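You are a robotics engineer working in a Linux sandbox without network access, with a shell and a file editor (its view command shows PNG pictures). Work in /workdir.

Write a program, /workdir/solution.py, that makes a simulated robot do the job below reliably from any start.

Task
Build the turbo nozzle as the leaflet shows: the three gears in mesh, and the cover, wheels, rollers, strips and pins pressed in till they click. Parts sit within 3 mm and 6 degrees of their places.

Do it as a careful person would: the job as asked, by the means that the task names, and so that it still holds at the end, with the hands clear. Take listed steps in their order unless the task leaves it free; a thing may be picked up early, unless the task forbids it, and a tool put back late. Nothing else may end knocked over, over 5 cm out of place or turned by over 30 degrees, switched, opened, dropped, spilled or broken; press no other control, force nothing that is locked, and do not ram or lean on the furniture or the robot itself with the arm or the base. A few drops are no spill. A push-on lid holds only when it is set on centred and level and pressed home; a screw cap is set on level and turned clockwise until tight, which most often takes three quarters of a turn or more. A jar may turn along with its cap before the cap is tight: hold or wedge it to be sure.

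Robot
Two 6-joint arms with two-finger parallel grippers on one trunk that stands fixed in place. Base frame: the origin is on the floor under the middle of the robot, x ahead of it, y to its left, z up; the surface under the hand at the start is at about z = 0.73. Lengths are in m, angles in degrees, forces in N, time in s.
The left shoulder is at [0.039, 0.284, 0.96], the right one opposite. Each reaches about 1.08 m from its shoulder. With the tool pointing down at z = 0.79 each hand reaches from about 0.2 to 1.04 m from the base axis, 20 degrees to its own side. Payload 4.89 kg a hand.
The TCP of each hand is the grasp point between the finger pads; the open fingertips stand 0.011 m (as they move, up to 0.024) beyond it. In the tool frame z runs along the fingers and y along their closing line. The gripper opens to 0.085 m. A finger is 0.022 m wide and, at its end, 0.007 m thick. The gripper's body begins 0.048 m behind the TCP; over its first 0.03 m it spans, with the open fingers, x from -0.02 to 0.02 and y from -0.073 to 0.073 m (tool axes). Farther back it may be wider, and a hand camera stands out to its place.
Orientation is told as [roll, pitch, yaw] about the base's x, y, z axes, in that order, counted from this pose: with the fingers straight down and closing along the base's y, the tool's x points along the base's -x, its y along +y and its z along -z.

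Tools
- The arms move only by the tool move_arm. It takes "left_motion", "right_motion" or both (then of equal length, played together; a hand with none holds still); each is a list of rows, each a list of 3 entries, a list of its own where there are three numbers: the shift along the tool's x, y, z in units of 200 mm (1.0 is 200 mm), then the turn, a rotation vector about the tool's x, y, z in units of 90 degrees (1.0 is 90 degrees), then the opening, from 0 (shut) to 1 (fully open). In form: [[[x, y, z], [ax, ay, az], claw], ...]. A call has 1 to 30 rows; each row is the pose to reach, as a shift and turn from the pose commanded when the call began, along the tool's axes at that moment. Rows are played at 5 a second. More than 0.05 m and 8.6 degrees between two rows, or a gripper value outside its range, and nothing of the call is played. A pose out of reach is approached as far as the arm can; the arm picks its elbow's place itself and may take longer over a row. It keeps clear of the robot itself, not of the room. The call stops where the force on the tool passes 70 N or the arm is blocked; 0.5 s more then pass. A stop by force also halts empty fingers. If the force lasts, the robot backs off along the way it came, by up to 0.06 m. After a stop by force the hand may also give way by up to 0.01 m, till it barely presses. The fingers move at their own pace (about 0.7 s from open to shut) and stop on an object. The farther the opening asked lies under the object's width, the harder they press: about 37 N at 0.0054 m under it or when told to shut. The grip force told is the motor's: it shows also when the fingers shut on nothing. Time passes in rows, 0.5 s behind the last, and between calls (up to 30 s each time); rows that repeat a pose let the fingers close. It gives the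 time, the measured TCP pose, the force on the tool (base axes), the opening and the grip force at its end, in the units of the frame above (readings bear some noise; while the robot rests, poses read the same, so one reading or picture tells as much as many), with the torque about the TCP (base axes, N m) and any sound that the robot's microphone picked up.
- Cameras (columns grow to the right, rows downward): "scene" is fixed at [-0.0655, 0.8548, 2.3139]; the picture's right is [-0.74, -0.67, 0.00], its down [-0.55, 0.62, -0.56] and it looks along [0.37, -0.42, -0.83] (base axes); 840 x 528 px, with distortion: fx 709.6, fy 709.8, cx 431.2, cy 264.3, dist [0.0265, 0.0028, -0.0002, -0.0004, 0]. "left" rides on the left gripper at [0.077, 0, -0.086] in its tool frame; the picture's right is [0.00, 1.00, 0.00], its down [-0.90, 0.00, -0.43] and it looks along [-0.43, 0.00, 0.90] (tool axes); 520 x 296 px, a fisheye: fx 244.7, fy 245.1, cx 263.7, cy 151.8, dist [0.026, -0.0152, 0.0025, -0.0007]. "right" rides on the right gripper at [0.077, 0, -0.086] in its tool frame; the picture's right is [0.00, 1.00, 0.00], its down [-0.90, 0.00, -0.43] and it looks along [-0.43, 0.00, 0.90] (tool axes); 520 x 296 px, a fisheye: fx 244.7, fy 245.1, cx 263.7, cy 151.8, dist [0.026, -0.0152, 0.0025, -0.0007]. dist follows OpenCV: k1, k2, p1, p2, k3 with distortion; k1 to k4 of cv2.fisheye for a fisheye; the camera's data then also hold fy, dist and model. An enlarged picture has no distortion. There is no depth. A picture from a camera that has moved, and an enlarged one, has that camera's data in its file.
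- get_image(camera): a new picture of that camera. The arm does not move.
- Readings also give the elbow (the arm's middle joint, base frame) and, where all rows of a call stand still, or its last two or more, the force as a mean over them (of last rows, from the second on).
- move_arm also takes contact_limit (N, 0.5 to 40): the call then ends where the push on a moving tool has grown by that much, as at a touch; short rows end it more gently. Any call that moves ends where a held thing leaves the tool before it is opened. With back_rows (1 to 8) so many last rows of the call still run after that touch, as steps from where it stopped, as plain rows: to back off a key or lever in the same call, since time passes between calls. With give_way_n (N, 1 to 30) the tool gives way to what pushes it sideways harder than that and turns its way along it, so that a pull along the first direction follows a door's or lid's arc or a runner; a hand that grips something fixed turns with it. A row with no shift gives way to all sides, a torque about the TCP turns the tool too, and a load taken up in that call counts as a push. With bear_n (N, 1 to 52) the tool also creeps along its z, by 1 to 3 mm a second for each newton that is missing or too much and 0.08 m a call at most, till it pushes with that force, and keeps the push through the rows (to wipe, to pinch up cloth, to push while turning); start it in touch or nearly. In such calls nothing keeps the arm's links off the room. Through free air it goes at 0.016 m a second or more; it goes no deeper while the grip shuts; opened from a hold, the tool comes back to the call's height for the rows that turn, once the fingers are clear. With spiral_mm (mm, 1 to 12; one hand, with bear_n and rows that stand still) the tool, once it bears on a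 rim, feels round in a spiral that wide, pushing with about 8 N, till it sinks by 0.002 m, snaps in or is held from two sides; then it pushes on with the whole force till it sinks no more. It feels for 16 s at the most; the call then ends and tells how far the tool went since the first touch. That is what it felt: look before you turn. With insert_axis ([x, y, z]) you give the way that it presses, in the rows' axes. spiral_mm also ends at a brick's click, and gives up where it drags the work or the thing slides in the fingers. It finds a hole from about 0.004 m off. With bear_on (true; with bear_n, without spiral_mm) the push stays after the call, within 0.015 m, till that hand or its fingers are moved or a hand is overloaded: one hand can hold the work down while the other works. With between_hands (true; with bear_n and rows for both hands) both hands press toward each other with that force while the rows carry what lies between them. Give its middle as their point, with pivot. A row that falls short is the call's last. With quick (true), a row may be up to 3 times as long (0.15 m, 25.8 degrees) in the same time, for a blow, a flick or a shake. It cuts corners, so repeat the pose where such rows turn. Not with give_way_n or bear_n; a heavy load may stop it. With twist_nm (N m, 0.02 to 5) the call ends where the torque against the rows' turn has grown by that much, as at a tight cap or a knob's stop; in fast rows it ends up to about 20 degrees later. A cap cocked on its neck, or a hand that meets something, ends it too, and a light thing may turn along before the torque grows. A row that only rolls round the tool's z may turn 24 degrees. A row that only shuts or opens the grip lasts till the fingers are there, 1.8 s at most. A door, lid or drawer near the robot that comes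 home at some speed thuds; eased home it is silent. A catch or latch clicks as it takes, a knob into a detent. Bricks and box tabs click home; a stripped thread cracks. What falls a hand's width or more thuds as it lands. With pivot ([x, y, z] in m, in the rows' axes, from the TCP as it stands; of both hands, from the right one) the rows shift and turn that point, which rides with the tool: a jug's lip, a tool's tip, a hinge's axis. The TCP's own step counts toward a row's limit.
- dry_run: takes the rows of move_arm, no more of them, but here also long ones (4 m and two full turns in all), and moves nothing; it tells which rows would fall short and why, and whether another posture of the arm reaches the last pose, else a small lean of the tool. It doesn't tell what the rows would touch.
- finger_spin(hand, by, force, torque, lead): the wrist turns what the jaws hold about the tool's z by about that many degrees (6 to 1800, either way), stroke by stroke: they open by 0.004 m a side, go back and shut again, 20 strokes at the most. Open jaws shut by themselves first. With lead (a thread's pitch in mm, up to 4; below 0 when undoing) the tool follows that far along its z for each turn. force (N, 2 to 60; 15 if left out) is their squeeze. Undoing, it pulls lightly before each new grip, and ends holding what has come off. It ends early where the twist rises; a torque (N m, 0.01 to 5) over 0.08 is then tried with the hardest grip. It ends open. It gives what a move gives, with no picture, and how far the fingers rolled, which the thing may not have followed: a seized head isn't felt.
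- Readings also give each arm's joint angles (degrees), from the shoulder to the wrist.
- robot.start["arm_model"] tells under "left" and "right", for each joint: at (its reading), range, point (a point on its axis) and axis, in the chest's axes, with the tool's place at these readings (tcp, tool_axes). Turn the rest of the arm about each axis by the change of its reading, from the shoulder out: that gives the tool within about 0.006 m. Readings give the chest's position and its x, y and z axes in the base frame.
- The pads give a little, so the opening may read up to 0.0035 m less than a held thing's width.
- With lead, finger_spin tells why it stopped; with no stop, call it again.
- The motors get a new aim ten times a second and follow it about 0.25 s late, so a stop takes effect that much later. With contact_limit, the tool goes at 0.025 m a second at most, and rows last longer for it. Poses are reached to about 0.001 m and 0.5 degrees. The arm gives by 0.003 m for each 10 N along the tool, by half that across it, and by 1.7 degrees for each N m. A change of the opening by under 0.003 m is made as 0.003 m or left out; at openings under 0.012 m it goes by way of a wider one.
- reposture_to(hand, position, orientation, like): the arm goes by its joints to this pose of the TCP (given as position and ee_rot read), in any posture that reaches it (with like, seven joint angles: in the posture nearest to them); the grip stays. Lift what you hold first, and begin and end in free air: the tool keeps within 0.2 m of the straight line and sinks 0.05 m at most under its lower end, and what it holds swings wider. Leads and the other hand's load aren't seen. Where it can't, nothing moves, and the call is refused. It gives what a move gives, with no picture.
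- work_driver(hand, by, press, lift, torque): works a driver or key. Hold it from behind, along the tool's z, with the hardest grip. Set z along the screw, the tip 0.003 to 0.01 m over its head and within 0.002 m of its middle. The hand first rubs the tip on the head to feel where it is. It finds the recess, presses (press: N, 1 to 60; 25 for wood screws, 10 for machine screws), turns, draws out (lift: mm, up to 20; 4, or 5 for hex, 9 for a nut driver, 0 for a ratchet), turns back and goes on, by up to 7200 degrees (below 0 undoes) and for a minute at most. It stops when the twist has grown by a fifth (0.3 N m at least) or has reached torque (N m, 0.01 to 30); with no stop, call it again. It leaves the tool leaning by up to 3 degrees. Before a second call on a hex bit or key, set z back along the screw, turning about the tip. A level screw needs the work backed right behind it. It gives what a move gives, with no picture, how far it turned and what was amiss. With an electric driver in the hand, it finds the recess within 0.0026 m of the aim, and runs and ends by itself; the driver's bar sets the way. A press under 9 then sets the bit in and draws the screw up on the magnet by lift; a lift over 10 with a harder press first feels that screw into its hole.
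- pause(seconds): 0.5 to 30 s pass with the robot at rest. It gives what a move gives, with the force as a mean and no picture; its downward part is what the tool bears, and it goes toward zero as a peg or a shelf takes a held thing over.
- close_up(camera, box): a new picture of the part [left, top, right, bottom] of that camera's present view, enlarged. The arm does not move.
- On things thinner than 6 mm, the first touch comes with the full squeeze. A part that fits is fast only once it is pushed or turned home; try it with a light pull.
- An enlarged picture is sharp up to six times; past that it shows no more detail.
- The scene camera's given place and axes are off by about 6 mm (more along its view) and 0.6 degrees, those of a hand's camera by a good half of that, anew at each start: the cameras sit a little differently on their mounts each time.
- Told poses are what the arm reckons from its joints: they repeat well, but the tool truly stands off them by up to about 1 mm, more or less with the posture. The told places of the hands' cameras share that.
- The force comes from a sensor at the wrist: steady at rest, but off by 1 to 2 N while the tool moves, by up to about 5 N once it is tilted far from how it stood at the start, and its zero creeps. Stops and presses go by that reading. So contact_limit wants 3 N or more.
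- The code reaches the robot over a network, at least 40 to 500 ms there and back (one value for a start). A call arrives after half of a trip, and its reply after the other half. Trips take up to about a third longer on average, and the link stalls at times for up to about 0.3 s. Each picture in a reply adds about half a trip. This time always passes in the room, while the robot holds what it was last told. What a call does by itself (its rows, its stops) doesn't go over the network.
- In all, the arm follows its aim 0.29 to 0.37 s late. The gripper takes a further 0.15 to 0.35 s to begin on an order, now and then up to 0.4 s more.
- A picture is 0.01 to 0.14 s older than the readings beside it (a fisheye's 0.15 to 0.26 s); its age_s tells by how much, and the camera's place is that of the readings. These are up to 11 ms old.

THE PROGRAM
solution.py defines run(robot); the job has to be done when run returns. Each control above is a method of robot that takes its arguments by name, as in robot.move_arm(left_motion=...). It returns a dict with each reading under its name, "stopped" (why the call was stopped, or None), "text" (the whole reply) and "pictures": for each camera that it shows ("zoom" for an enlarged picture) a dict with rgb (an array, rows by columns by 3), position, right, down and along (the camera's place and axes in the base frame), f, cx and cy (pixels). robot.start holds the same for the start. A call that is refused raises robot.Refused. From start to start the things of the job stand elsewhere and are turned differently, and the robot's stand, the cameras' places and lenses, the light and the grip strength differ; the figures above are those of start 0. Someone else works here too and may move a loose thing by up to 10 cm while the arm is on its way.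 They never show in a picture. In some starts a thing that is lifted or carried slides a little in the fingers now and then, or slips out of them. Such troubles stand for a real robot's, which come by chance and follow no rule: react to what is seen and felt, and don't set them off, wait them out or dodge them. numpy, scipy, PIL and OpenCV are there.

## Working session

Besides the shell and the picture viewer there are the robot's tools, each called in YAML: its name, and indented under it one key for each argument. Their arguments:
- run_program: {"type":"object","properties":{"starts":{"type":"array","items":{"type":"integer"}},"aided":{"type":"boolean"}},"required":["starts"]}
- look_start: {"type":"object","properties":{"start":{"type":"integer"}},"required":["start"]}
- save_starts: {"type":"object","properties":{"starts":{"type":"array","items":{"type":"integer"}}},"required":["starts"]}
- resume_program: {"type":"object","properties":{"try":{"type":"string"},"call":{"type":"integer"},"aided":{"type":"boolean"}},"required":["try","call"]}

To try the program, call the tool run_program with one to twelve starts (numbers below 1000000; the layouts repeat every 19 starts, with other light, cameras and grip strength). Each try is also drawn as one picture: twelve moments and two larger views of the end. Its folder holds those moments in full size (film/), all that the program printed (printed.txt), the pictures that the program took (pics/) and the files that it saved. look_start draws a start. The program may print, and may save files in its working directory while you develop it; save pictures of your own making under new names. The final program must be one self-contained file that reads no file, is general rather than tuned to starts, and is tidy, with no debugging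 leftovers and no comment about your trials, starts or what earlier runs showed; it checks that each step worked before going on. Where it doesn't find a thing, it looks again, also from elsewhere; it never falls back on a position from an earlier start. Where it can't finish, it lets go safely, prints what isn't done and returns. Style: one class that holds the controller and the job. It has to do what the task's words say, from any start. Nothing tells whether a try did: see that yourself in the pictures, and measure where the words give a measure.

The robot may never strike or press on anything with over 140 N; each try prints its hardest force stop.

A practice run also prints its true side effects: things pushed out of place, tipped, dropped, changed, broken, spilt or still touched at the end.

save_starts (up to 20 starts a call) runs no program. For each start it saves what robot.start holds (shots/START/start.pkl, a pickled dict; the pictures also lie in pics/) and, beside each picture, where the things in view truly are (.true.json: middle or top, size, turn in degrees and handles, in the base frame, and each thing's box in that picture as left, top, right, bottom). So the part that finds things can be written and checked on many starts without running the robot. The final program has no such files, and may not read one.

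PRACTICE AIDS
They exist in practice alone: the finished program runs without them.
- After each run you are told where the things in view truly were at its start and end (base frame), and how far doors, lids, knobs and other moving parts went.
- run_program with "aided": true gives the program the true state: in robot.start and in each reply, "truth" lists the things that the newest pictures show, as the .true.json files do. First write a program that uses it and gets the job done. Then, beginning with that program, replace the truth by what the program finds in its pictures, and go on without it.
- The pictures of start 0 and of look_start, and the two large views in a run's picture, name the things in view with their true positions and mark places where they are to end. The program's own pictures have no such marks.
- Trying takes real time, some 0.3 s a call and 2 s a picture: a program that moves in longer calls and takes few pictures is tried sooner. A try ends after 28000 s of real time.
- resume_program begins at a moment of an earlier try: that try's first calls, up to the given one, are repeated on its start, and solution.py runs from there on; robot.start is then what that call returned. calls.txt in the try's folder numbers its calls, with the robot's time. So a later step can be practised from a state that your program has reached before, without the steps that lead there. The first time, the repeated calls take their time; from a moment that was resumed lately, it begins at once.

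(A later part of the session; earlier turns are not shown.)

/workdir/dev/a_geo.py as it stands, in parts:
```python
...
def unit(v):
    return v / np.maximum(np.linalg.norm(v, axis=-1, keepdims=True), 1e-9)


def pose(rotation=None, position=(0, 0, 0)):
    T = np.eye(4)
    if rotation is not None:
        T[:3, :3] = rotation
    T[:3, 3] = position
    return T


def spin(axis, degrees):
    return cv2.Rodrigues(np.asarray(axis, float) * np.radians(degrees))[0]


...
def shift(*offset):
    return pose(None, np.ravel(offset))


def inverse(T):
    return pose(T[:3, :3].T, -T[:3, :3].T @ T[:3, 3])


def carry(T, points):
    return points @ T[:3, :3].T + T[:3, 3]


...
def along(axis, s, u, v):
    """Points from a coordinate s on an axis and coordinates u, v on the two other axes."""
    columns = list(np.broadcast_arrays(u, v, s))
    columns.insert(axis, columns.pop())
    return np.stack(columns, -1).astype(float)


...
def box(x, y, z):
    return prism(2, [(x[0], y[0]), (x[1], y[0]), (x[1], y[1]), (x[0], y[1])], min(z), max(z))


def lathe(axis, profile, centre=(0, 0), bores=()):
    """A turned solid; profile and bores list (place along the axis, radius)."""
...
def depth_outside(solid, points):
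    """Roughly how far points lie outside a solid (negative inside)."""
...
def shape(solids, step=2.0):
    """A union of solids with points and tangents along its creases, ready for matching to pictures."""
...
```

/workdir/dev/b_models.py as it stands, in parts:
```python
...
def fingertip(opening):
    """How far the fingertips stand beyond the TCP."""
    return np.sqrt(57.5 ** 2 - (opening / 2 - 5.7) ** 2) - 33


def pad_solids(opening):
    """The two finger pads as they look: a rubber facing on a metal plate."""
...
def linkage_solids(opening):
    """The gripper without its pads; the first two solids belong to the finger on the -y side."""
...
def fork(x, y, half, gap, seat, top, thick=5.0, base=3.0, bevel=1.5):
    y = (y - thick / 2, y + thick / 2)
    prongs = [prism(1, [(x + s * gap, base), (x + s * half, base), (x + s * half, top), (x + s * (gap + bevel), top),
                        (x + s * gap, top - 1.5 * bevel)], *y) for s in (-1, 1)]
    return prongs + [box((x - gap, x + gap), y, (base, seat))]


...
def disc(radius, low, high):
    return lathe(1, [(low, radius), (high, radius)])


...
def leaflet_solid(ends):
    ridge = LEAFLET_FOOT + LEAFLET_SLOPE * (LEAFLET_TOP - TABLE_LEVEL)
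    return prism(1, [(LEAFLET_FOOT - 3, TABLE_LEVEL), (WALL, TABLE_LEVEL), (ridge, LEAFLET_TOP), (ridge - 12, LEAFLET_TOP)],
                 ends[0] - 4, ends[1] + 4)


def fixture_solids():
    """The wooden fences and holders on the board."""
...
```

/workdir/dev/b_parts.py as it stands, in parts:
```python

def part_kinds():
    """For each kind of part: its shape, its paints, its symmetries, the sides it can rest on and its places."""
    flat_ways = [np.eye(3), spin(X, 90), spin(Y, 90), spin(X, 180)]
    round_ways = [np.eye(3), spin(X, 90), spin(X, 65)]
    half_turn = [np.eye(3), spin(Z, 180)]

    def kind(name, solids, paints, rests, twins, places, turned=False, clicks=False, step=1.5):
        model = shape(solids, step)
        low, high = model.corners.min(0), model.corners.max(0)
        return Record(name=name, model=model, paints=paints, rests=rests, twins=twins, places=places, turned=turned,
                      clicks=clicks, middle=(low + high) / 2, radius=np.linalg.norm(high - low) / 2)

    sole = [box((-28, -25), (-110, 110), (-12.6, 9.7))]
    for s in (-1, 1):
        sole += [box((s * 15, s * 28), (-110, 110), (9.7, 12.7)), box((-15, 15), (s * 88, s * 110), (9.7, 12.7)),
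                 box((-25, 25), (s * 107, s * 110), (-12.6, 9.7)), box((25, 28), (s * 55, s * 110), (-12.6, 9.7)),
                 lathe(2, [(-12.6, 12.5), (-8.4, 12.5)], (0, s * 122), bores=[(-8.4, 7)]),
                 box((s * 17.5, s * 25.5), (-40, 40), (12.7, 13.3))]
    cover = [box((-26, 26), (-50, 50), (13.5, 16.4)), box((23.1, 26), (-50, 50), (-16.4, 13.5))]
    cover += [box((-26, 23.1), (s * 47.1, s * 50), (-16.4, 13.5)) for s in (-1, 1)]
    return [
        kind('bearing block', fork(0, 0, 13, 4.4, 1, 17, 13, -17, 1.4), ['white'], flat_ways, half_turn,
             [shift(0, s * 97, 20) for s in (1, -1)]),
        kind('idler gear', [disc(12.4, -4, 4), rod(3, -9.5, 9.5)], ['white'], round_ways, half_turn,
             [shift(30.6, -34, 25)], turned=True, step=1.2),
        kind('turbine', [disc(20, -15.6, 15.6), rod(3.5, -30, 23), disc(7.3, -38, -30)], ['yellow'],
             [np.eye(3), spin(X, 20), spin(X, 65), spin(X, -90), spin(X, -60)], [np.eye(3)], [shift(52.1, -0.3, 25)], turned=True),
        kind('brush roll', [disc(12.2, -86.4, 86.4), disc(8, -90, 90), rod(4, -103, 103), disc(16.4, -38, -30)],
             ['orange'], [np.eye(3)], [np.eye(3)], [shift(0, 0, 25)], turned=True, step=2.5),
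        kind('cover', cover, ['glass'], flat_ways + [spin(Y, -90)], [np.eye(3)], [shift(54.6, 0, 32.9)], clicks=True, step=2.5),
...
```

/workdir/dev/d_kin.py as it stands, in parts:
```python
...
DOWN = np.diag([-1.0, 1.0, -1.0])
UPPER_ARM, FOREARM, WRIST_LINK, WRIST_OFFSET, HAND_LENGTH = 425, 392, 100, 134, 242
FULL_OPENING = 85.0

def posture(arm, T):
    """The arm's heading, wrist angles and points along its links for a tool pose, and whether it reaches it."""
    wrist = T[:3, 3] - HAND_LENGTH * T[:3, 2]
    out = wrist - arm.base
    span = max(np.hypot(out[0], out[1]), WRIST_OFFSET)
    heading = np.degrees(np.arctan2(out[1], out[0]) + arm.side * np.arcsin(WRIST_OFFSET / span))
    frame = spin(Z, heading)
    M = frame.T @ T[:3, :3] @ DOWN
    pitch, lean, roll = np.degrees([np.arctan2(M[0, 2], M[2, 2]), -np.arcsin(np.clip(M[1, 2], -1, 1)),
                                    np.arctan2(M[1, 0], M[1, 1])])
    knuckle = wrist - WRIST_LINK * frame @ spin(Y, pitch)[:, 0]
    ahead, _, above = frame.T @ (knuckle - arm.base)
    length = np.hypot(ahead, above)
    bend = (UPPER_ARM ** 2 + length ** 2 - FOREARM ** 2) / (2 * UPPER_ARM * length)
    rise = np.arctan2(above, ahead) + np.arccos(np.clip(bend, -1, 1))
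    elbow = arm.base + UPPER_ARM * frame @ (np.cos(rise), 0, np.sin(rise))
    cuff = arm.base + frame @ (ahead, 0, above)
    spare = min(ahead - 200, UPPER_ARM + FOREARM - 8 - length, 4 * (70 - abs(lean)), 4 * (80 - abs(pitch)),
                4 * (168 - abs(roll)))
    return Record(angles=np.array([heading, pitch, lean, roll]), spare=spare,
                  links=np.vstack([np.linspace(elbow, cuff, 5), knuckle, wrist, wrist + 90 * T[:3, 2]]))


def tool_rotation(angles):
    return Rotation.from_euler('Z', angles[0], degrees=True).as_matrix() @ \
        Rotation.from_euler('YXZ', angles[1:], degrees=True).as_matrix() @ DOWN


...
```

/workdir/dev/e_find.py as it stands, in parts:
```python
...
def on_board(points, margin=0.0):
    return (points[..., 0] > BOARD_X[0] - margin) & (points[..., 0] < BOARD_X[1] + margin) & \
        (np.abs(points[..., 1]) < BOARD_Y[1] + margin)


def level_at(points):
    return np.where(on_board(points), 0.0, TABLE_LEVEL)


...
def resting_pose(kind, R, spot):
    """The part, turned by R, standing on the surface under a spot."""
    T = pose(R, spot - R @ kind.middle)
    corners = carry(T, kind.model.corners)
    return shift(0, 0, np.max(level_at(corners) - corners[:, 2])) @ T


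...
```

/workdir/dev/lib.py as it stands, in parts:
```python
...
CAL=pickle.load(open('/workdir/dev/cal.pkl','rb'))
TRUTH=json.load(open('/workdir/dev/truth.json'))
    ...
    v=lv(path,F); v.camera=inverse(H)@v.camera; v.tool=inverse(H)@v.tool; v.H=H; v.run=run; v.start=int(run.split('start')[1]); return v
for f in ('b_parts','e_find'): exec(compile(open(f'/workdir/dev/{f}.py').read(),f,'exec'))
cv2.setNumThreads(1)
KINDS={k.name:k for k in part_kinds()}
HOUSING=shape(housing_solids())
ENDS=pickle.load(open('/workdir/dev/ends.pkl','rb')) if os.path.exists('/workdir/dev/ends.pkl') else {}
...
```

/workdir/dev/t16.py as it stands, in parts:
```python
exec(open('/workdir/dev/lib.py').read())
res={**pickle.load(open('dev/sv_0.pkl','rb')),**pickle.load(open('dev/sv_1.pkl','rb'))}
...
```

```bash
cd /workdir; export OMP_NUM_THREADS=1 OPENBLAS_NUM_THREADS=1; python3 - <<'EOF'
s=open('dev/d_kin.py').read()
a=s.index('def posture'); b=s.index('def tool_rotation')
s=s[:a]+'''def posture(arm, T):
    """For tool poses in the base frame: the arm's heading and wrist angles, points along its links,
    and how much reach it has to spare."""
    wrist = T[..., :3, 3] - HAND_LENGTH * T[..., :3, 2]
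    out = wrist - arm.base
    span = np.maximum(np.hypot(out[..., 0], out[..., 1]), WRIST_OFFSET)
    heading = np.arctan2(out[..., 1], out[..., 0]) + arm.side * np.arcsin(WRIST_OFFSET / span)
    forward = along(2, 0, np.cos(heading), np.sin(heading))
    M = np.stack([forward, np.cross(Z, forward), Z + 0 * forward], -2) @ T[..., :3, :3] @ DOWN
    pitch, roll = np.arctan2(M[..., 0, 2], M[..., 2, 2]), np.arctan2(M[..., 1, 0], M[..., 1, 1])
    angles = np.degrees(np.stack([heading, pitch, -np.arcsin(np.clip(M[..., 1, 2], -1, 1)), roll], -1))

    def in_plane(ahead, above):
        return ahead[..., None] * forward + above[..., None] * Z

    knuckle = wrist - WRIST_LINK * in_plane(np.cos(pitch), -np.sin(pitch))
    ahead, above = np.sum((knuckle - arm.base) * forward, -1), knuckle[..., 2] - arm.base[2]
    length = np.hypot(ahead, above)
    bend = (UPPER_ARM ** 2 + length ** 2 - FOREARM ** 2) / (2 * UPPER_ARM * length)
    rise = np.arctan2(above, ahead) + np.arccos(np.clip(bend, -1, 1))
    elbow, cuff = arm.base + UPPER_ARM * in_plane(np.cos(rise), np.sin(rise)), arm.base + in_plane(ahead, above)
    spare = np.minimum(np.minimum(ahead - 200, UPPER_ARM + FOREARM - 8 - length),
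                       4 * ((80, 70, 168) - np.abs(angles[..., 1:])).min(-1))
    return Record(angles=angles, spare=spare, links=np.stack([(elbow + cuff) / 2, cuff, knuckle, wrist], -2))


'''+s[b:]
open('dev/d_kin.py','w').write(s)

s=open('dev/b_parts.py').read()
s=s.replace('''def part_kinds():
    """For each kind of part: its shape, its paints, its symmetries, the sides it can rest on and its places."""
''','''def flat_hold(axis, width, u, v, middle=0.0, where=None):
    """A way to hold a part: the jaws close along an axis and touch it within the ranges u and v of the other two."""
    u, v = (a.ravel() for a in np.meshgrid(*(np.linspace(low, high, int(high - low) + 1) for low, high in (u, v))))
    keep = np.ones(len(u), bool) if where is None else where(u, v)
    return Record(axis=axis, width=width, contact=along(axis, middle, u[keep], v[keep]))


def rim_hold(radius, low, high):
    return flat_hold(0, 2 * radius, (low, high), (0, 0))


def face_hold(width, radius):
    return flat_hold(1, width, (-radius, radius), (-radius, radius), where=lambda u, v: np.hypot(u, v) < radius)


def part_kinds():
    """For each kind of part: its shape, its paints, the ways it may lie, its symmetries, its places in the
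    housing, the ways to hold it and the ways to set it down, the handiest first."""
''')
a=s.index("    def kind(")
b=s.index("    sole = [")
s=s[:a]+'''    def kind(name, solids, paints, rests, twins, places, holds, stands, turned=False, clicks=False, step=1.5):
        model = shape(solids, step)
        low, high = model.corners.min(0), model.corners.max(0)
        return Record(name=name, model=model, paints=paints, rests=rests, twins=twins, places=places, holds=holds,
                      stands=stands, turned=turned, clicks=clicks, middle=(low + high) / 2,
                      radius=np.linalg.norm(high - low) / 2)

'''+s[b:s.index("    return [\n")]+'''    upright = [np.eye(3)]
    return [
        kind('bearing block', fork(0, 0, 13, 4.4, 1, 17, 13, -17, 1.4), ['white'], flat_ways, half_turn,
             [shift(0, s * 97, 20) for s in (1, -1)],
             [flat_hold(0, 26, (-6.5, 6.5), (-17, 17)),
              flat_hold(1, 13, (-13, 13), (-17, 17), where=lambda u, v: (np.abs(u) > 4.4) | (v < 1))], flat_ways[:3]),
        kind('idler gear', [disc(12.4, -4, 4), rod(3, -9.5, 9.5)], ['white'], round_ways + [spin(X, 45)], half_turn,
             [shift(30.6, -34, 25)], [rim_hold(12.7, -4, 4), face_hold(8, 12)], upright, turned=True, step=1.2),
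        kind('turbine', [disc(20, -15.6, 15.6), rod(3.5, -30, 23), disc(7.3, -38, -30)], ['yellow'],
             [spin(X, angle) for angle in (0, 20, 65, -60, -90)], upright, [shift(52.1, -0.3, 25)],
             [rim_hold(20, -15, 15), face_hold(31.2, 19)], upright, turned=True),
        kind('brush roll', [disc(12.2, -86.4, 86.4), disc(8, -90, 90), rod(4, -103, 103), disc(16.4, -38, -30)],
             ['orange'], upright, upright, [shift(0, 0, 25)], [rim_hold(12.2, -16, 16)], upright, turned=True, step=2.5),
        kind('cover', cover, ['glass'], flat_ways + [spin(Y, -90)], upright, [shift(54.6, 0, 32.9)],
             [flat_hold(0, 52, (-16, 16), (13.5, 16.4))], upright + [spin(Y, 90)], clicks=True, step=2.5),
        kind('roller', [rod(9, -10, 10, 1.2), rod(2.5, -15.5, 15.5)], ['blue'], round_ways[:2] + [spin(X, 50)], half_turn,
             [shift(-39, s * 80, 34.6) for s in (1, -1)], [rim_hold(9, -8.8, 8.8)], upright,
             turned=True, clicks=True, step=1.2),
        kind('bristle strip', [box((-5.6, 5.6), (-35, 35), (-10, 10)), box((-3, 3), (-32.8, 32.8), (10, 24))], ['black'],
             upright + [spin(Y, angle) for angle in (90, 65, 115)] + [spin(X, s * 18) @ spin(Y, 90) for s in (1, -1)],
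             half_turn, [shift(36, s * 92, 21) for s in (1, -1)],
             [flat_hold(0, 11.6, (-20, 20), (-10, 10)), flat_hold(1, 70, (-5.6, 5.6), (-10, 10))],
             upright + [spin(Y, 90)], clicks=True, step=2),
        kind('wheel', [rod(19, -6, 6, 1.5, bores=[(-6, 13), (6, 13)]), rod(3, -11.5, 11.5)], ['black', 'grey'],
             round_ways, half_turn, [shift(70.1, s * 88, 27) for s in (1, -1)],
             [rim_hold(19, -4.5, 4.5), face_hold(12, 17.5)], upright, turned=True, clicks=True),
        kind('sole', sole, ['red', 'black', 'grey', 'white'], upright, upright, [shift(0, 0, 29.3)],
             [flat_hold(0, 13, (-16, 16), (9.7, 12.7), middle=-21.5), flat_hold(0, 56, (-16, 16), (9.7, 12.7))],
             upright, step=3),
        kind('lock pin', [lathe(1, [(-9, 8.8), (7.5, 8.8), (9, 7.4)]), lathe(1, [(-23, 1.6), (-21.1, 2.9), (-9, 2.9)])],
             ['red'], [spin(X, angle) for angle in (0, 90, -90, 22, -25)], upright,
             [pose(spin(X, 90), (0, s * 122, 29.9)) for s in (1, -1)], [rim_hold(8.8, -9, 7.5)], upright,
             turned=True, clicks=True, step=1.2),
    ]
'''
open('dev/b_parts.py','w').write(s)
s=open('dev/lib.py').read()
s=s.replace("('b_parts','e_find')","('b_parts','e_find','f_plan')")
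open('dev/lib.py','w').write(s)
EOF
cat > dev/f_plan.py <<'EOF'


# ---------------------------------------------------------------- planning grips (housing's frame)

CELL, MAP_REACH, TALLEST = 0.5, 120, 52.0
MARGINS, MARGIN_COSTS = (0.6, 1.3, 2.5, 4.5), (np.inf, 5.0, 1.8, 0.6, 0.0)
HOVER, RELEASE_GAP = 32.0, 4.0


def relief(placed, middle):
    """Height maps of the scene around a spot, one for each margin; placed lists (solids, pose, growth)."""
    corner = middle[:2] - MAP_REACH
    ticks = np.arange(0, 2 * MAP_REACH, CELL)
    grid = np.stack(np.meshgrid(corner[0] + ticks, corner[1] + ticks, indexing='ij'), -1).astype(np.float32)
    top = level_at(grid).astype(np.float32)
    for solids, T, growth in placed:
        for solid in solids:
            spots = carry(T, solid.corners)[:, :2] - corner
            low, high = np.clip([(spots.min(0) - growth) / CELL, (spots.max(0) + growth) / CELL + 2], 0, len(ticks)).astype(int)
            window = np.s_[low[0]:high[0], low[1]:high[1]]
            normals = solid.normals @ T[:3, :3].T
            rise = np.where(np.abs(normals[:, 2]) < 1e-4, 1e-4, normals[:, 2])
            heights = (solid.offsets + growth + normals @ T[:3, 3] - grid[window] @ normals[:, :2].T) / rise
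            roof, floor = heights[..., rise > 0].min(-1), heights[..., rise < 0].max(-1)
            top[window] = np.where(roof >= floor, np.maximum(top[window], roof), top[window])
    maps = []
    for margin in MARGINS:
        size = 2 * int(round(margin / CELL)) + 1
        level = cv2.dilate(top, cv2.getStructuringElement(cv2.MORPH_ELLIPSE, (size, size))) + min(margin, 0.5 * margin + 0.7)
        maps.append(np.pad(level, 1, constant_values=TALLEST))
    return Record(corner=corner - 1.5 * CELL, maps=np.stack(maps).reshape(len(MARGINS), -1), size=len(ticks) + 2)


def skin(solids, spacing):
    """Points spread over the surfaces of some solids."""
    points = []
    for solid in solids:
        for a, b, c in solid.corners[ConvexHull(solid.corners).simplices]:
            count = int(max(np.linalg.norm(b - a), np.linalg.norm(c - a), np.linalg.norm(c - b)) / spacing) + 1
            u, v = (w.reshape(-1, 1) / count for w in np.triu_indices(count + 1))
            points.append(a + v * (b - a) + u * (c - b))
    points = np.vstack([solid.corners for solid in solids] + points)
    return points[np.sort(np.unique(np.floor(points / spacing), axis=0, return_index=True)[1])]


@lru_cache(maxsize=None)
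def hand_points(opening):
    """Points on the gripper: those near the fingertips, and the rest."""
    linkage, tip = linkage_solids(opening), fingertip(opening)
    fingers = np.vstack([skin(pad_solids(opening)[2:], 2.5), skin([linkage[0], linkage[2]], 4.0)])
    pads = np.vstack([solid.corners for solid in pad_solids(opening)])
    near = np.vstack([pads, fingers[fingers[:, 2] > tip - 14]])
    far = np.vstack([fingers[fingers[:, 2] <= tip - 14][::2], skin([linkage[1], linkage[3]], 10), skin(linkage[4:7], 12),
                     skin(linkage[7:], 45)])
    return near.astype(np.float32), far.astype(np.float32)


@lru_cache(maxsize=None)
def hand_corners(opening):
    corners = np.vstack([solid.corners for solid in pad_solids(opening) + linkage_solids(opening)])
    return corners[ConvexHull(corners).vertices]


def placed_points(poses, points):
    return points @ poses[..., :3, :3].swapaxes(-1, -2).astype(np.float32) + poses[..., None, :3, 3].astype(np.float32)


def margins_kept(ground, poses, points):
    """For each tool pose, how many of the margins the points keep from the scene."""
    world = placed_points(poses, points)
    cells = np.clip(((world[..., :2] - ground.corner) / CELL).astype(np.int32), 0, ground.size - 1)
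    cells = cells[..., 0] * ground.size + cells[..., 1]
    return sum((world[..., 2] > level[cells]).all(-1).astype(int) for level in ground.maps)


def room_to_spare(arm, poses, leaflet, opening=40):
    """How far, at tool poses, the arm stays from the end of its reach, the leaflet, the wall and the table."""
    stance = posture(arm, arm.frame @ poses)
    links = carry(inverse(arm.frame), stance.links)
    hand = placed_points(poses, hand_points(opening)[1][::4])
    gaps = [stance.spare, links[..., 2].min(-1) - 125]
    for points, margin in ((links, 70), (hand, 8)):
        gaps += [depth_outside(leaflet, points).min(-1) - margin, WALL - margin - points[..., 0].max(-1)]
    return np.min(gaps, 0)


@lru_cache(maxsize=None)
def grips_for(name):
    """All tool poses (in the part's frame) that hold a kind of part, with their widths and how poor each is."""
    kind = KINDS[name]
    body = skin(kind.model.solids, 2.0)
    poses, widths, costs = [], [], []
    for hold in kind.holds:
        closing, middle = np.eye(3)[hold.axis], hold.contact.mean(0)
        wider = body[np.abs((body - middle) @ closing) > hold.width / 2 + 0.4]
        wider = wider[np.abs((wider - middle) @ closing) < hold.width / 2 + 14]
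        for angle in [0] if kind.turned and hold.axis == 1 else np.arange(0, 360, 7.5):
            ahead = spin(closing, angle) @ -Z
            across = np.cross(closing, ahead)
            first = np.min((hold.contact - middle) @ ahead)
            for depth in first + np.array([3.5, 4.5, 5.5, 6.5, 8, 10, 12, 15, 19]):
                for offset in (0, -3, 3, -6, 6, -9, 9):
                    tip = middle + depth * ahead + offset * across
                    inside = [pad_margin((tip - points) @ ahead, (points - tip) @ across) for points in (hold.contact, wider)]
                    bite, touching = inside[0].max(), hold.contact[inside[0] > 0.5]
                    palm = body[((tip - body) @ ahead > 55) & (np.abs((body - tip) @ across) < 22)]
                    if bite < 2.5 or np.any(inside[1] > -1.2) or len(palm):
                        continue
                    spread = np.sqrt(touching.var(0).sum())
                    cost = 0.25 * max(6 - bite, 0) ** 2 + 0.6 * max(4.5 - spread, 0) + (offset / 9) ** 2
                    for s in (1, -1):
                        poses.append(pose(np.c_[s * across, s * closing, ahead], tip - fingertip(hold.width) * ahead))
                        widths.append(hold.width)
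                        costs.append(cost + (2.0 if hold.width > 60 else 0))
    return Record(poses=np.array(poses), widths=np.array(widths), costs=np.array(costs))


def pad_margin(behind, sideways):
    """How far points lie inside the outline of a pad, given their distances behind its tip and beside its middle."""
    edge = 11 - np.abs(sideways)
    return np.minimum(np.minimum(behind, edge), (behind + edge - 3) / np.sqrt(2))


def levelled(kind, T):
    """A turned part's pose, rolled about its axis so that its x lies level."""
    if not kind.turned:
        return T
    level = unit(np.cross(T[:3, 1], Z)) if abs(T[2, 1]) < 0.999 else unit(np.cross(T[:3, 1], np.cross(X, T[:3, 1])))
    return pose(np.c_[level, T[:3, 1], np.cross(level, T[:3, 1])], T[:3, 3])


def look_alikes(kind, T):
    """All poses in which the part fills the same room as in pose T."""
    rolls = np.arange(0, 360, 7.5) if kind.turned else [0]
    return np.array([levelled(kind, T) @ pose(twin @ spin(Y, roll)) for twin in kind.twins for roll in rolls])


def lean_costs(tools, weight):
    """A cost for tool poses that lean, most of all when one finger lies over the other."""
    tilt, slope = np.degrees(np.arccos(np.clip(-tools[..., 2, 2], -1, 1))), np.degrees(np.arcsin(np.abs(tools[..., 2, 1]).clip(0, 1)))
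    return np.where((tilt < 62) & (slope < 42), weight * (tilt / 30) ** 2 + (slope / 14) ** 2, np.inf)


def stance_costs(arm, site, tools, width):
    """The costs of tool poses at a site where the jaws close on or let go of a width, and the opening for each."""
    best, openings = np.full(len(tools), np.inf), np.zeros(len(tools))
    corners = placed_points(tools, hand_corners(round(width)))
    live = np.flatnonzero(corners[..., 2].min(-1) > TABLE_LEVEL + 0.5)
    kept = margins_kept(site.ground, tools[live], hand_points(round(width))[0])
    live, kept = live[kept > 0], kept[kept > 0]
    spare = np.minimum(*(room_to_spare(arm, tools[live] @ shift(0, 0, -back), site.leaflet) for back in (0, HOVER + 20)))
    live, kept, spare = live[spare > 0], kept[spare > 0], spare[spare > 0]
    stance = posture(arm, arm.frame @ tools[live])
    extra = (stance.angles[:, 3] / 170) ** 2 + np.maximum(1 - spare / 25, 0)
    for gap, gap_cost in site.gaps:
        opening = round(min(width + gap, FULL_OPENING))
        near, far = (margins_kept(site.ground, tools[live], points) for points in hand_points(opening))
        costs = np.take(MARGIN_COSTS, np.minimum(np.minimum(kept, near), np.take((0, 0, 1, 2, 4), far))) + gap_cost + extra
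        better = costs < best[live]
        best[live[better]], openings[live[better]] = costs[better], opening
    return best, openings


def plan_transfer(arm, kind, source, target, ceiling=np.inf):
    """The best grip that takes a part from one site to another: its cost, its width and, for both sites, the
    part's pose, the tool's pose and the opening. None if there is no such grip."""
    grips = grips_for(kind.name)
    sites = (target, source)
    leans = []
    for site in sites:
        rows = np.einsum('sj,gjk->gsk', site.poses[:, 2, :3], grips.poses[:, :3, :3])
        leans.append(lean_costs(np.broadcast_to(rows[..., None, :], rows.shape[:2] + (3, 3)), site.weight) + site.costs)
    bounds = grips.costs + leans[0].min(1) + leans[1].min(1)
    order = np.argsort(bounds, kind='stable')
    best = None
    for start in range(0, len(order), 60):
        chunk = order[start:start + 60]
        chunk = chunk[bounds[chunk] < ceiling - 0.3]
        for width in np.unique(grips.widths[chunk]):
            batch, totals, ends = chunk[grips.widths[chunk] == width], bounds.copy(), []
            for site, lean in zip(sites, leans):
                extra = lean[batch] - lean[batch].min(1, keepdims=True)
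                rows, columns = np.nonzero(extra < np.minimum(ceiling - totals[batch], 6)[:, None])
                costs, openings = np.full(extra.shape, np.inf), np.zeros(extra.shape)
                costs[rows, columns], openings[rows, columns] = \
                    stance_costs(arm, site, site.poses[columns] @ grips.poses[batch[rows]], width)
                chosen = np.argmin(costs + extra, 1)
                totals[batch] += (costs + extra)[np.arange(len(batch)), chosen]
                ends.append((site.poses[chosen], openings[np.arange(len(batch)), chosen]))
            i = np.argmin(totals[batch])
            if totals[batch[i]] < ceiling:
                ceiling, grip = totals[batch[i]], grips.poses[batch[i]]
                put, take = (Record(part=parts[i], tool=parts[i] @ grip, opening=openings[i]) for parts, openings in ends)
                best = Record(arm=arm, cost=ceiling, grip=grip, width=width, take=take, put=put)
    return best


def site_of(poses, placed, leaflet, taking, costs=0.0):
    """Where a part lies or is to lie, with the scene around it."""
    gaps = ((12, 0.0), (8, 0.5), (5, 1.5)) if taking else ((7, 0.0), (RELEASE_GAP, 0.5))
    return Record(poses=poses, ground=relief(placed, poses[0, :3, 3]), leaflet=leaflet, gaps=gaps, costs=costs,
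                  weight=1.0 if taking else 1.3)
EOF
cat > dev/t17.py <<'EOF'
exec(open('/workdir/dev/lib.py').read())
res={**pickle.load(open('dev/id_a.pkl','rb')),**pickle.load(open('dev/id_b.pkl','rb'))}
FIX=fixture_solids()
t0=time.time()
for n in KINDS: g=grips_for(n); print(n,len(g.poses),end='; ')
print('%.1f s'%(time.time()-t0),[len(p) for p in hand_points(20)])
def lean(T): return '%3.0f/%2.0f'%(np.degrees(np.arccos(-T[2,2]))*(1 if T[2,0]>=-1e-3 else -1),np.degrees(np.arcsin(abs(T[2,1]))))
out={n:[] for n in KINDS}
for st in [int(a) for a in sys.argv[1].split(',')]:
    things=[Record(kind=KINDS[r[0]],T=r[1],k=k[1],p=r[8]) for k,r in res.items() if k[0]==st]
    leaflet=leaflet_solid(ENDS[st]); built=[]
    for kind in KINDS.values():
        for place in kind.places:
            th=[t for t in things if t.kind is kind][0]; things=[t for t in things if t is not th]
            n=th.p.split('/')[-1][0]; side=1 if n=='l' else -1
            arm=Record(side=side,base=np.array([60,side*420,960.]),frame=CAL[f'012_start{st}',n][1])
            placed=[(HOUSING.solids,np.eye(4),0),(FIX,np.eye(4),0.3)]+built+[(t.kind.model.solids,t.T,1.0) for t in things]
            t0=time.time()
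            p=plan_transfer(arm,kind,site_of(look_alikes(kind,th.T),placed,leaflet,True),site_of(look_alikes(kind,place),placed,leaflet,False))
            tilt=TRUTH[str(st)][th.k]['tilt']
            out[kind.name].append('%2d.%-2d t%3d '%(st,th.k,tilt)+('NONE' if p is None else 'c%4.1f w%2.0f %s>%s'%(p.cost,p.width,lean(p.take.tool),lean(p.put.tool)))+' %.0fs'%(time.time()-t0))
            built.append((kind.model.solids,place,0))
for n in out: print(n); print('   '+' | '.join(out[n]))
EOF
time python3 dev/t17.py 0,4,9,14
```

```text
bearing block 10688; idler gear 5656; turbine 4634; brush roll 2444; cover 4200; roller 5192; bristle strip 10906; wheel 5658; sole 5652; lock pin 5240; 3.7 s [388, 1057]
bearing block
    0.0  t  0 c 0.0 w13  -0/ 0>  0/ 0 0s |  0.1  t  0 c 0.3 w13   0/ 0>  0/ 0 0s |  4.0  t  0 c 0.1 w13   0/ 0>  0/ 0 0s |  4.1  t  0 c 0.1 w13  -0/ 0>  0/ 0 0s |  9.0  t 90 NONE 0s |  9.1  t  0 c 0.1 w13   0/ 0>  0/ 0 0s | 14.0  t  0 c 0.0 w13   1/ 0>  0/ 0 0s | 14.1  t  0 c 0.2 w13   0/ 0>  0/ 0 0s
idler gear
    0.3  t  9 c 1.3 w 8   0/ 0>  0/ 0 0s |  4.3  t 90 c 5.9 w25 -15/ 0> 45/ 7 1s |  9.3  t  9 c 1.4 w 8   0/ 0>  0/ 0 0s | 14.3  t  9 c 1.4 w 8   0/ 0>  0/ 0 0s
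turbine
    0.4  t  0 c 0.0 w31   0/ 0>  0/ 0 0s |  4.4  t  0 c 0.0 w31   0/ 0>  0/ 0 0s |  9.4  t 19 c 0.0 w31   0/ 0>  0/ 0 0s | 14.4  t 19 c 0.6 w31   0/ 0>  0/ 0 0s
brush roll
    0.2  t  9 c 1.3 w24  -1/ 0>  8/ 7 0s |  4.2  t 14 c 1.1 w24   1/ 0>-11/ 7 0s |  9.2  t 11 c 1.0 w24   0/ 0>  8/ 7 0s | 14.2  t  0 c 1.3 w24  -0/ 0>  8/ 7 0s
cover
    0.14 t  9 c 0.7 w52  -9/ 5>  0/ 0 0s |  4.14 t  0 c 0.3 w52  -1/ 1>  0/ 0 0s |  9.14 t  8 c 0.4 w52  -8/ 4>  0/ 0 0s | 14.14 t  9 c 0.4 w52  -8/ 4>  0/ 0 0s
roller
    0.7  t  1 c 1.1 w18  -7/ 0> -7/ 0 0s |  0.11 t 11 NONE 5s |  4.7  t 11 c 1.9 w18   0/ 0>  0/ 0 1s |  4.11 t 11 c 0.9 w18  -0/ 0>  0/ 0 0s |  9.7  t  0 c 9.6 w18   8/ 7>  0/ 0 4s |  9.11 t 11 c 4.0 w18  -8/ 0> -7/ 0 2s | 14.7  t 11 c 1.9 w18   7/ 0>  7/ 0 1s | 14.11 t  0 c 2.8 w18  -1/ 0>  0/ 0 2s
bristle strip
    0.8  t104 NONE 0s |  0.12 t 90 NONE 0s |  4.8  t 90 NONE 0s |  4.12 t 90 NONE 0s |  9.8  t 90 NONE 0s |  9.12 t 90 NONE 0s | 14.8  t 78 NONE 0s | 14.12 t 72 NONE 0s
wheel
    0.6  t 90 NONE 1s |  0.10 t 90 NONE 1s |  4.6  t 90 NONE 1s |  4.10 t 90 NONE 1s |  9.6  t 90 NONE 1s |  9.10 t 98 NONE 1s | 14.6  t 90 NONE 1s | 14.10 t 90 NONE 1s
sole
    0.5  t  0 c 3.0 w13   0/ 0>  0/ 0 0s |  4.5  t  0 c 3.0 w13   0/ 0>  0/ 0 0s |  9.5  t  0 c 3.0 w13   0/ 0>  0/ 0 0s | 14.5  t  0 c 2.6 w13   0/ 0>  0/ 0 0s
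lock pin
    0.9  t180 NONE 0s |  0.13 t 90 NONE 1s |  4.9  t 90 NONE 1s |  4.13 t110 NONE 0s |  9.9  t 90 NONE 1s |  9.13 t 90 c11.5 w18 -38/ 0> 52/ 0 1s | 14.9  t 90 NONE 1s | 14.13 t 90 NONE 1sf_plan:183: RuntimeWarning: invalid value encountered in subtract

real	0m37.597s
user	0m36.794s
sys	0m0.752s
```

```bash
cd /workdir; export OMP_NUM_THREADS=1 OPENBLAS_NUM_THREADS=1; python3 - <<'EOF'
s=open('dev/f_plan.py').read()
s=s.replace("0.5, 120, 52.0","0.5, 190, 52.0")
s=s.replace("        chunk = chunk[bounds[chunk] < ceiling - 0.3]\n","        chunk = chunk[bounds[chunk] < ceiling - 0.3]\n")
s=s.replace("def plan_transfer(arm, kind, source, target, ceiling=np.inf):","def plan_transfer(arm, kind, source, target, ceiling=40.0):")
s=s.replace("costs.append(cost + (2.0 if hold.width > 60 else 0))","costs.append(cost + hold.cost)")
s+='''

def free_spots(placed, leaflet, near, side):
    """Roomy spots on the board or the table for setting a part down, the best first."""
    spots = np.stack(np.meshgrid(np.arange(-190.0, 200, 10), side * np.arange(-40.0, 520, 10), [0.0]), -1).reshape(-1, 3)
    room = np.abs(depth_outside(box(BOARD_X, BOARD_Y, (-200, 200)), spots)) + 12
    room = np.minimum(room, depth_outside(leaflet, spots) - 30)
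    for solids, T, _ in placed:
        outlines = [solid.corners for solid in solids] if len(solids) < 100 else [np.vstack([s.corners for s in solids])]
        for corners in outlines:
            low, high = (end(carry(T, corners)[:, :2], 0) for end in (np.min, np.max))
            room = np.minimum(room, np.linalg.norm(np.maximum(np.maximum(low - spots[:, :2], spots[:, :2] - high), 0), axis=1))
    merit = np.minimum(room, 75) - 0.06 * np.linalg.norm(spots[:, :2] - near[:2], axis=1) - 12 * ~on_board(spots)
    chosen = []
    for spot in spots[np.argsort(-merit)][:400]:
        if len(chosen) < 3 and all(np.linalg.norm(spot - other) > 70 for other in chosen):
            chosen.append(spot)
    return chosen


def set_down_site(kind, spot, placed, leaflet):
    """The ways to leave a part at a spot; those from which it is easily built in cost least."""
    poses, costs = [], []
    for rank, stand in enumerate(kind.stands):
        for yaw in range(-180, 180, 30):
            for roll in (0, 180) if kind.turned else (0,):
                poses.append(resting_pose(kind, spin(Z, yaw) @ stand @ spin(Y, roll), spot))
                costs.append(10 * rank + 0.4 * abs(np.sin(np.radians(yaw))))
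    return site_of(np.array(poses), placed, leaflet, False, np.array(costs))
'''
open('dev/f_plan.py','w').write(s)
s=open('dev/b_parts.py').read()
s=s.replace("def flat_hold(axis, width, u, v, middle=0.0, where=None):","def flat_hold(axis, width, u, v, middle=0.0, where=None, cost=0.0):")
s=s.replace("Record(axis=axis, width=width, contact","Record(axis=axis, width=width, cost=cost, contact")
s=s.replace("def part_kinds():",'''def end_hold(length, middle=0.0):
    return flat_hold(1, length, (-1, 1), (-1, 1), middle, cost=4.0)


def part_kinds():''')
s=s.replace("face_hold(8, 12)]","face_hold(8, 12), end_hold(19)]").replace("[rim_hold(9, -8.8, 8.8)]","[rim_hold(9, -8.8, 8.8), end_hold(31)]").replace("face_hold(12, 17.5)]","face_hold(12, 17.5), end_hold(23)]").replace("[rim_hold(8.8, -9, 7.5)]","[rim_hold(8.8, -9, 7.5), end_hold(32, -7)]")
s=s.replace("flat_hold(1, 70, (-5.6, 5.6), (-10, 10))","flat_hold(1, 70, (-5.6, 5.6), (-10, 10), cost=2.0)")
open('dev/b_parts.py','w').write(s)
s=open('dev/t17.py').read()
s=s.replace("            tilt=TRUTH","""            tag=''
            if p is None or p.cost>12:
                tag='NONE ' if p is None else 'c%.0f '%p.cost
                src=site_of(look_alikes(kind,th.T),placed,leaflet,True)
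                for i,spot in enumerate(free_spots(placed,leaflet,th.T[:3,3],side)):
                    p=plan_transfer(arm,kind,src,set_down_site(kind,spot,placed,leaflet))
                    if p is not None: tag+='via%d(%d,%d) '%(i,*spot[:2]); break
            tilt=TRUTH""").replace("tilt)+('NONE'","tilt)+tag+('NONE'")
s=s.replace("            out[kind.name].append(","            if p is None or tag or p.cost>3.5: out[kind.name].append(")
open('dev/t17.py','w').write(s)
EOF
time python3 dev/t17.py 0,4,9,14,12,16
```

```text
bearing block 10688; idler gear 5778; turbine 4634; brush roll 2444; cover 4200; roller 5314; bristle strip 10906; wheel 5780; sole 5652; lock pin 5362; 4.5 s [388, 1057]
bearing block
    9.0  t 90 c 5.5 w26  53/ 1>-38/ 0 0s | 12.0  t 90 NONE via0(-140,270) c20.0 w13   0/ 0>  0/ 0 2s
idler gear
    4.3  t 90 c 5.9 w25 -15/ 0> 45/ 7 1s
turbine
   
brush roll
   16.2  t118 c 5.4 w24  16/15> 11/ 8 2s
cover
   
roller
    0.11 t 11 NONE via0(-140,-290) c 7.1 w31   0/ 0>  0/ 0 10s |  9.7  t  0 c 9.6 w18   8/ 7>  0/ 0 6s |  9.11 t 11 c 4.0 w18  -8/ 0> -7/ 0 3s | 12.11 t 56 NONE via0(150,-470) c 6.9 w31   0/ 0>  0/ 0 9s
bristle strip
    0.8  t104 NONE via0(-140,-60) c12.1 w70 -52/11> 52/ 0 1s |  0.12 t 90 NONE via0(-20,-470) c 8.5 w70  52/ 0>-38/ 0 1s |  4.8  t 90 NONE via0(-140,-130) c11.5 w70 -42/ 0> 60/ 0 1s |  4.12 t 90 NONE via0(-140,-330) c 8.5 w70 -45/ 0> 45/ 0 1s |  9.8  t 90 NONE via0(-140,-290) c 9.2 w70 -43/ 0> 52/ 0 1s |  9.12 t 90 NONE via0(0,-470) c 8.4 w70 -44/ 0> 45/ 0 1s | 14.8  t 78 NONE NONE 9s | 14.12 t 72 NONE via0(10,-470) c 8.0 w70 -26/ 0> 45/ 0 2s | 12.8  t108 NONE via0(-140,-150) c13.6 w70 -10/10> 15/ 0 1s | 12.12 t 90 NONE via0(-140,-330) c 8.7 w70 -45/ 0> 45/ 0 1s | 16.8  t 79 NONE via0(-140,-190) c 7.6 w70  42/10>-38/ 0 1s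 | 16.12 t 92 NONE via0(-140,-330) c11.1 w70  56/16>-38/ 0 1s
wheel
    0.6  t 90 NONE via0(-140,-30) c 7.0 w38  45/ 0>-45/ 0 3s |  0.10 t 90 NONE via0(70,-470) c 6.7 w38 -37/ 0> 52/ 0 2s |  4.6  t 90 NONE via0(-140,-130) c 6.2 w38  50/ 1>-38/ 0 1s |  4.10 t 90 NONE via0(50,-470) c 6.3 w38  52/ 0>-38/ 0 1s |  9.6  t 90 NONE via0(110,-470) c 7.4 w38 -45/ 0> 45/ 0 4s |  9.10 t 98 NONE via0(-140,-200) c 4.4 w38  39/ 0>-30/ 0 2s | 14.6  t 90 NONE via0(120,-470) c10.3 w38  38/ 0>-52/ 0 5s | 14.10 t 90 NONE via0(80,-470) c 6.6 w38 -37/ 0> 52/ 0 3s | 12.6  t 90 NONE via0(150,-470) c 7.9 w38  45/ 0>-45/ 0 4s | 12.10 t 90 NONE via0(-140,-220) c 6.5 w38  51/ 0>-38/ 0 2s | 16.10 t 90 NONE via0(50,-470) c 6.5 w38  52/ 0>-38/ 0 1s
sole
   
lock pin
    0.9  t180 NONE via0(-140,-200) c 7.1 w18 -45/ 0> 45/ 0 1s |  0.13 t 90 c 8.1 w18 -45/ 0> 45/ 0 1s |  4.9  t 90 NONE via0(170,-310) c 6.2 w32   8/ 0>  0/ 0 4s |  4.13 t110 NONE via0(-140,-210) c 2.0 w18  -6/ 0> 15/ 0 1s |  9.9  t 90 NONE via0(190,-470) c12.7 w32   0/ 0>  0/ 0 4s |  9.13 t 90 c 8.8 w18  38/ 0>-52/ 0 1s | 14.9  t 90 c11.4 w18 -38/ 7> 52/ 0 1s | 14.13 t 90 c11.6 w18 -30/ 0> 60/ 0 1s | 12.9  t 90 c 9.2 w18  52/ 0>-38/ 0 1s | 12.13 t 90 c 8.1 w18 -45/ 0> 45/ 0 1s | 16.13 t 90 c 7.8 w18  46/ 0>-45/ 0 1s
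real	2m2.087s
user	2m0.808s
sys	0m0.698s
```

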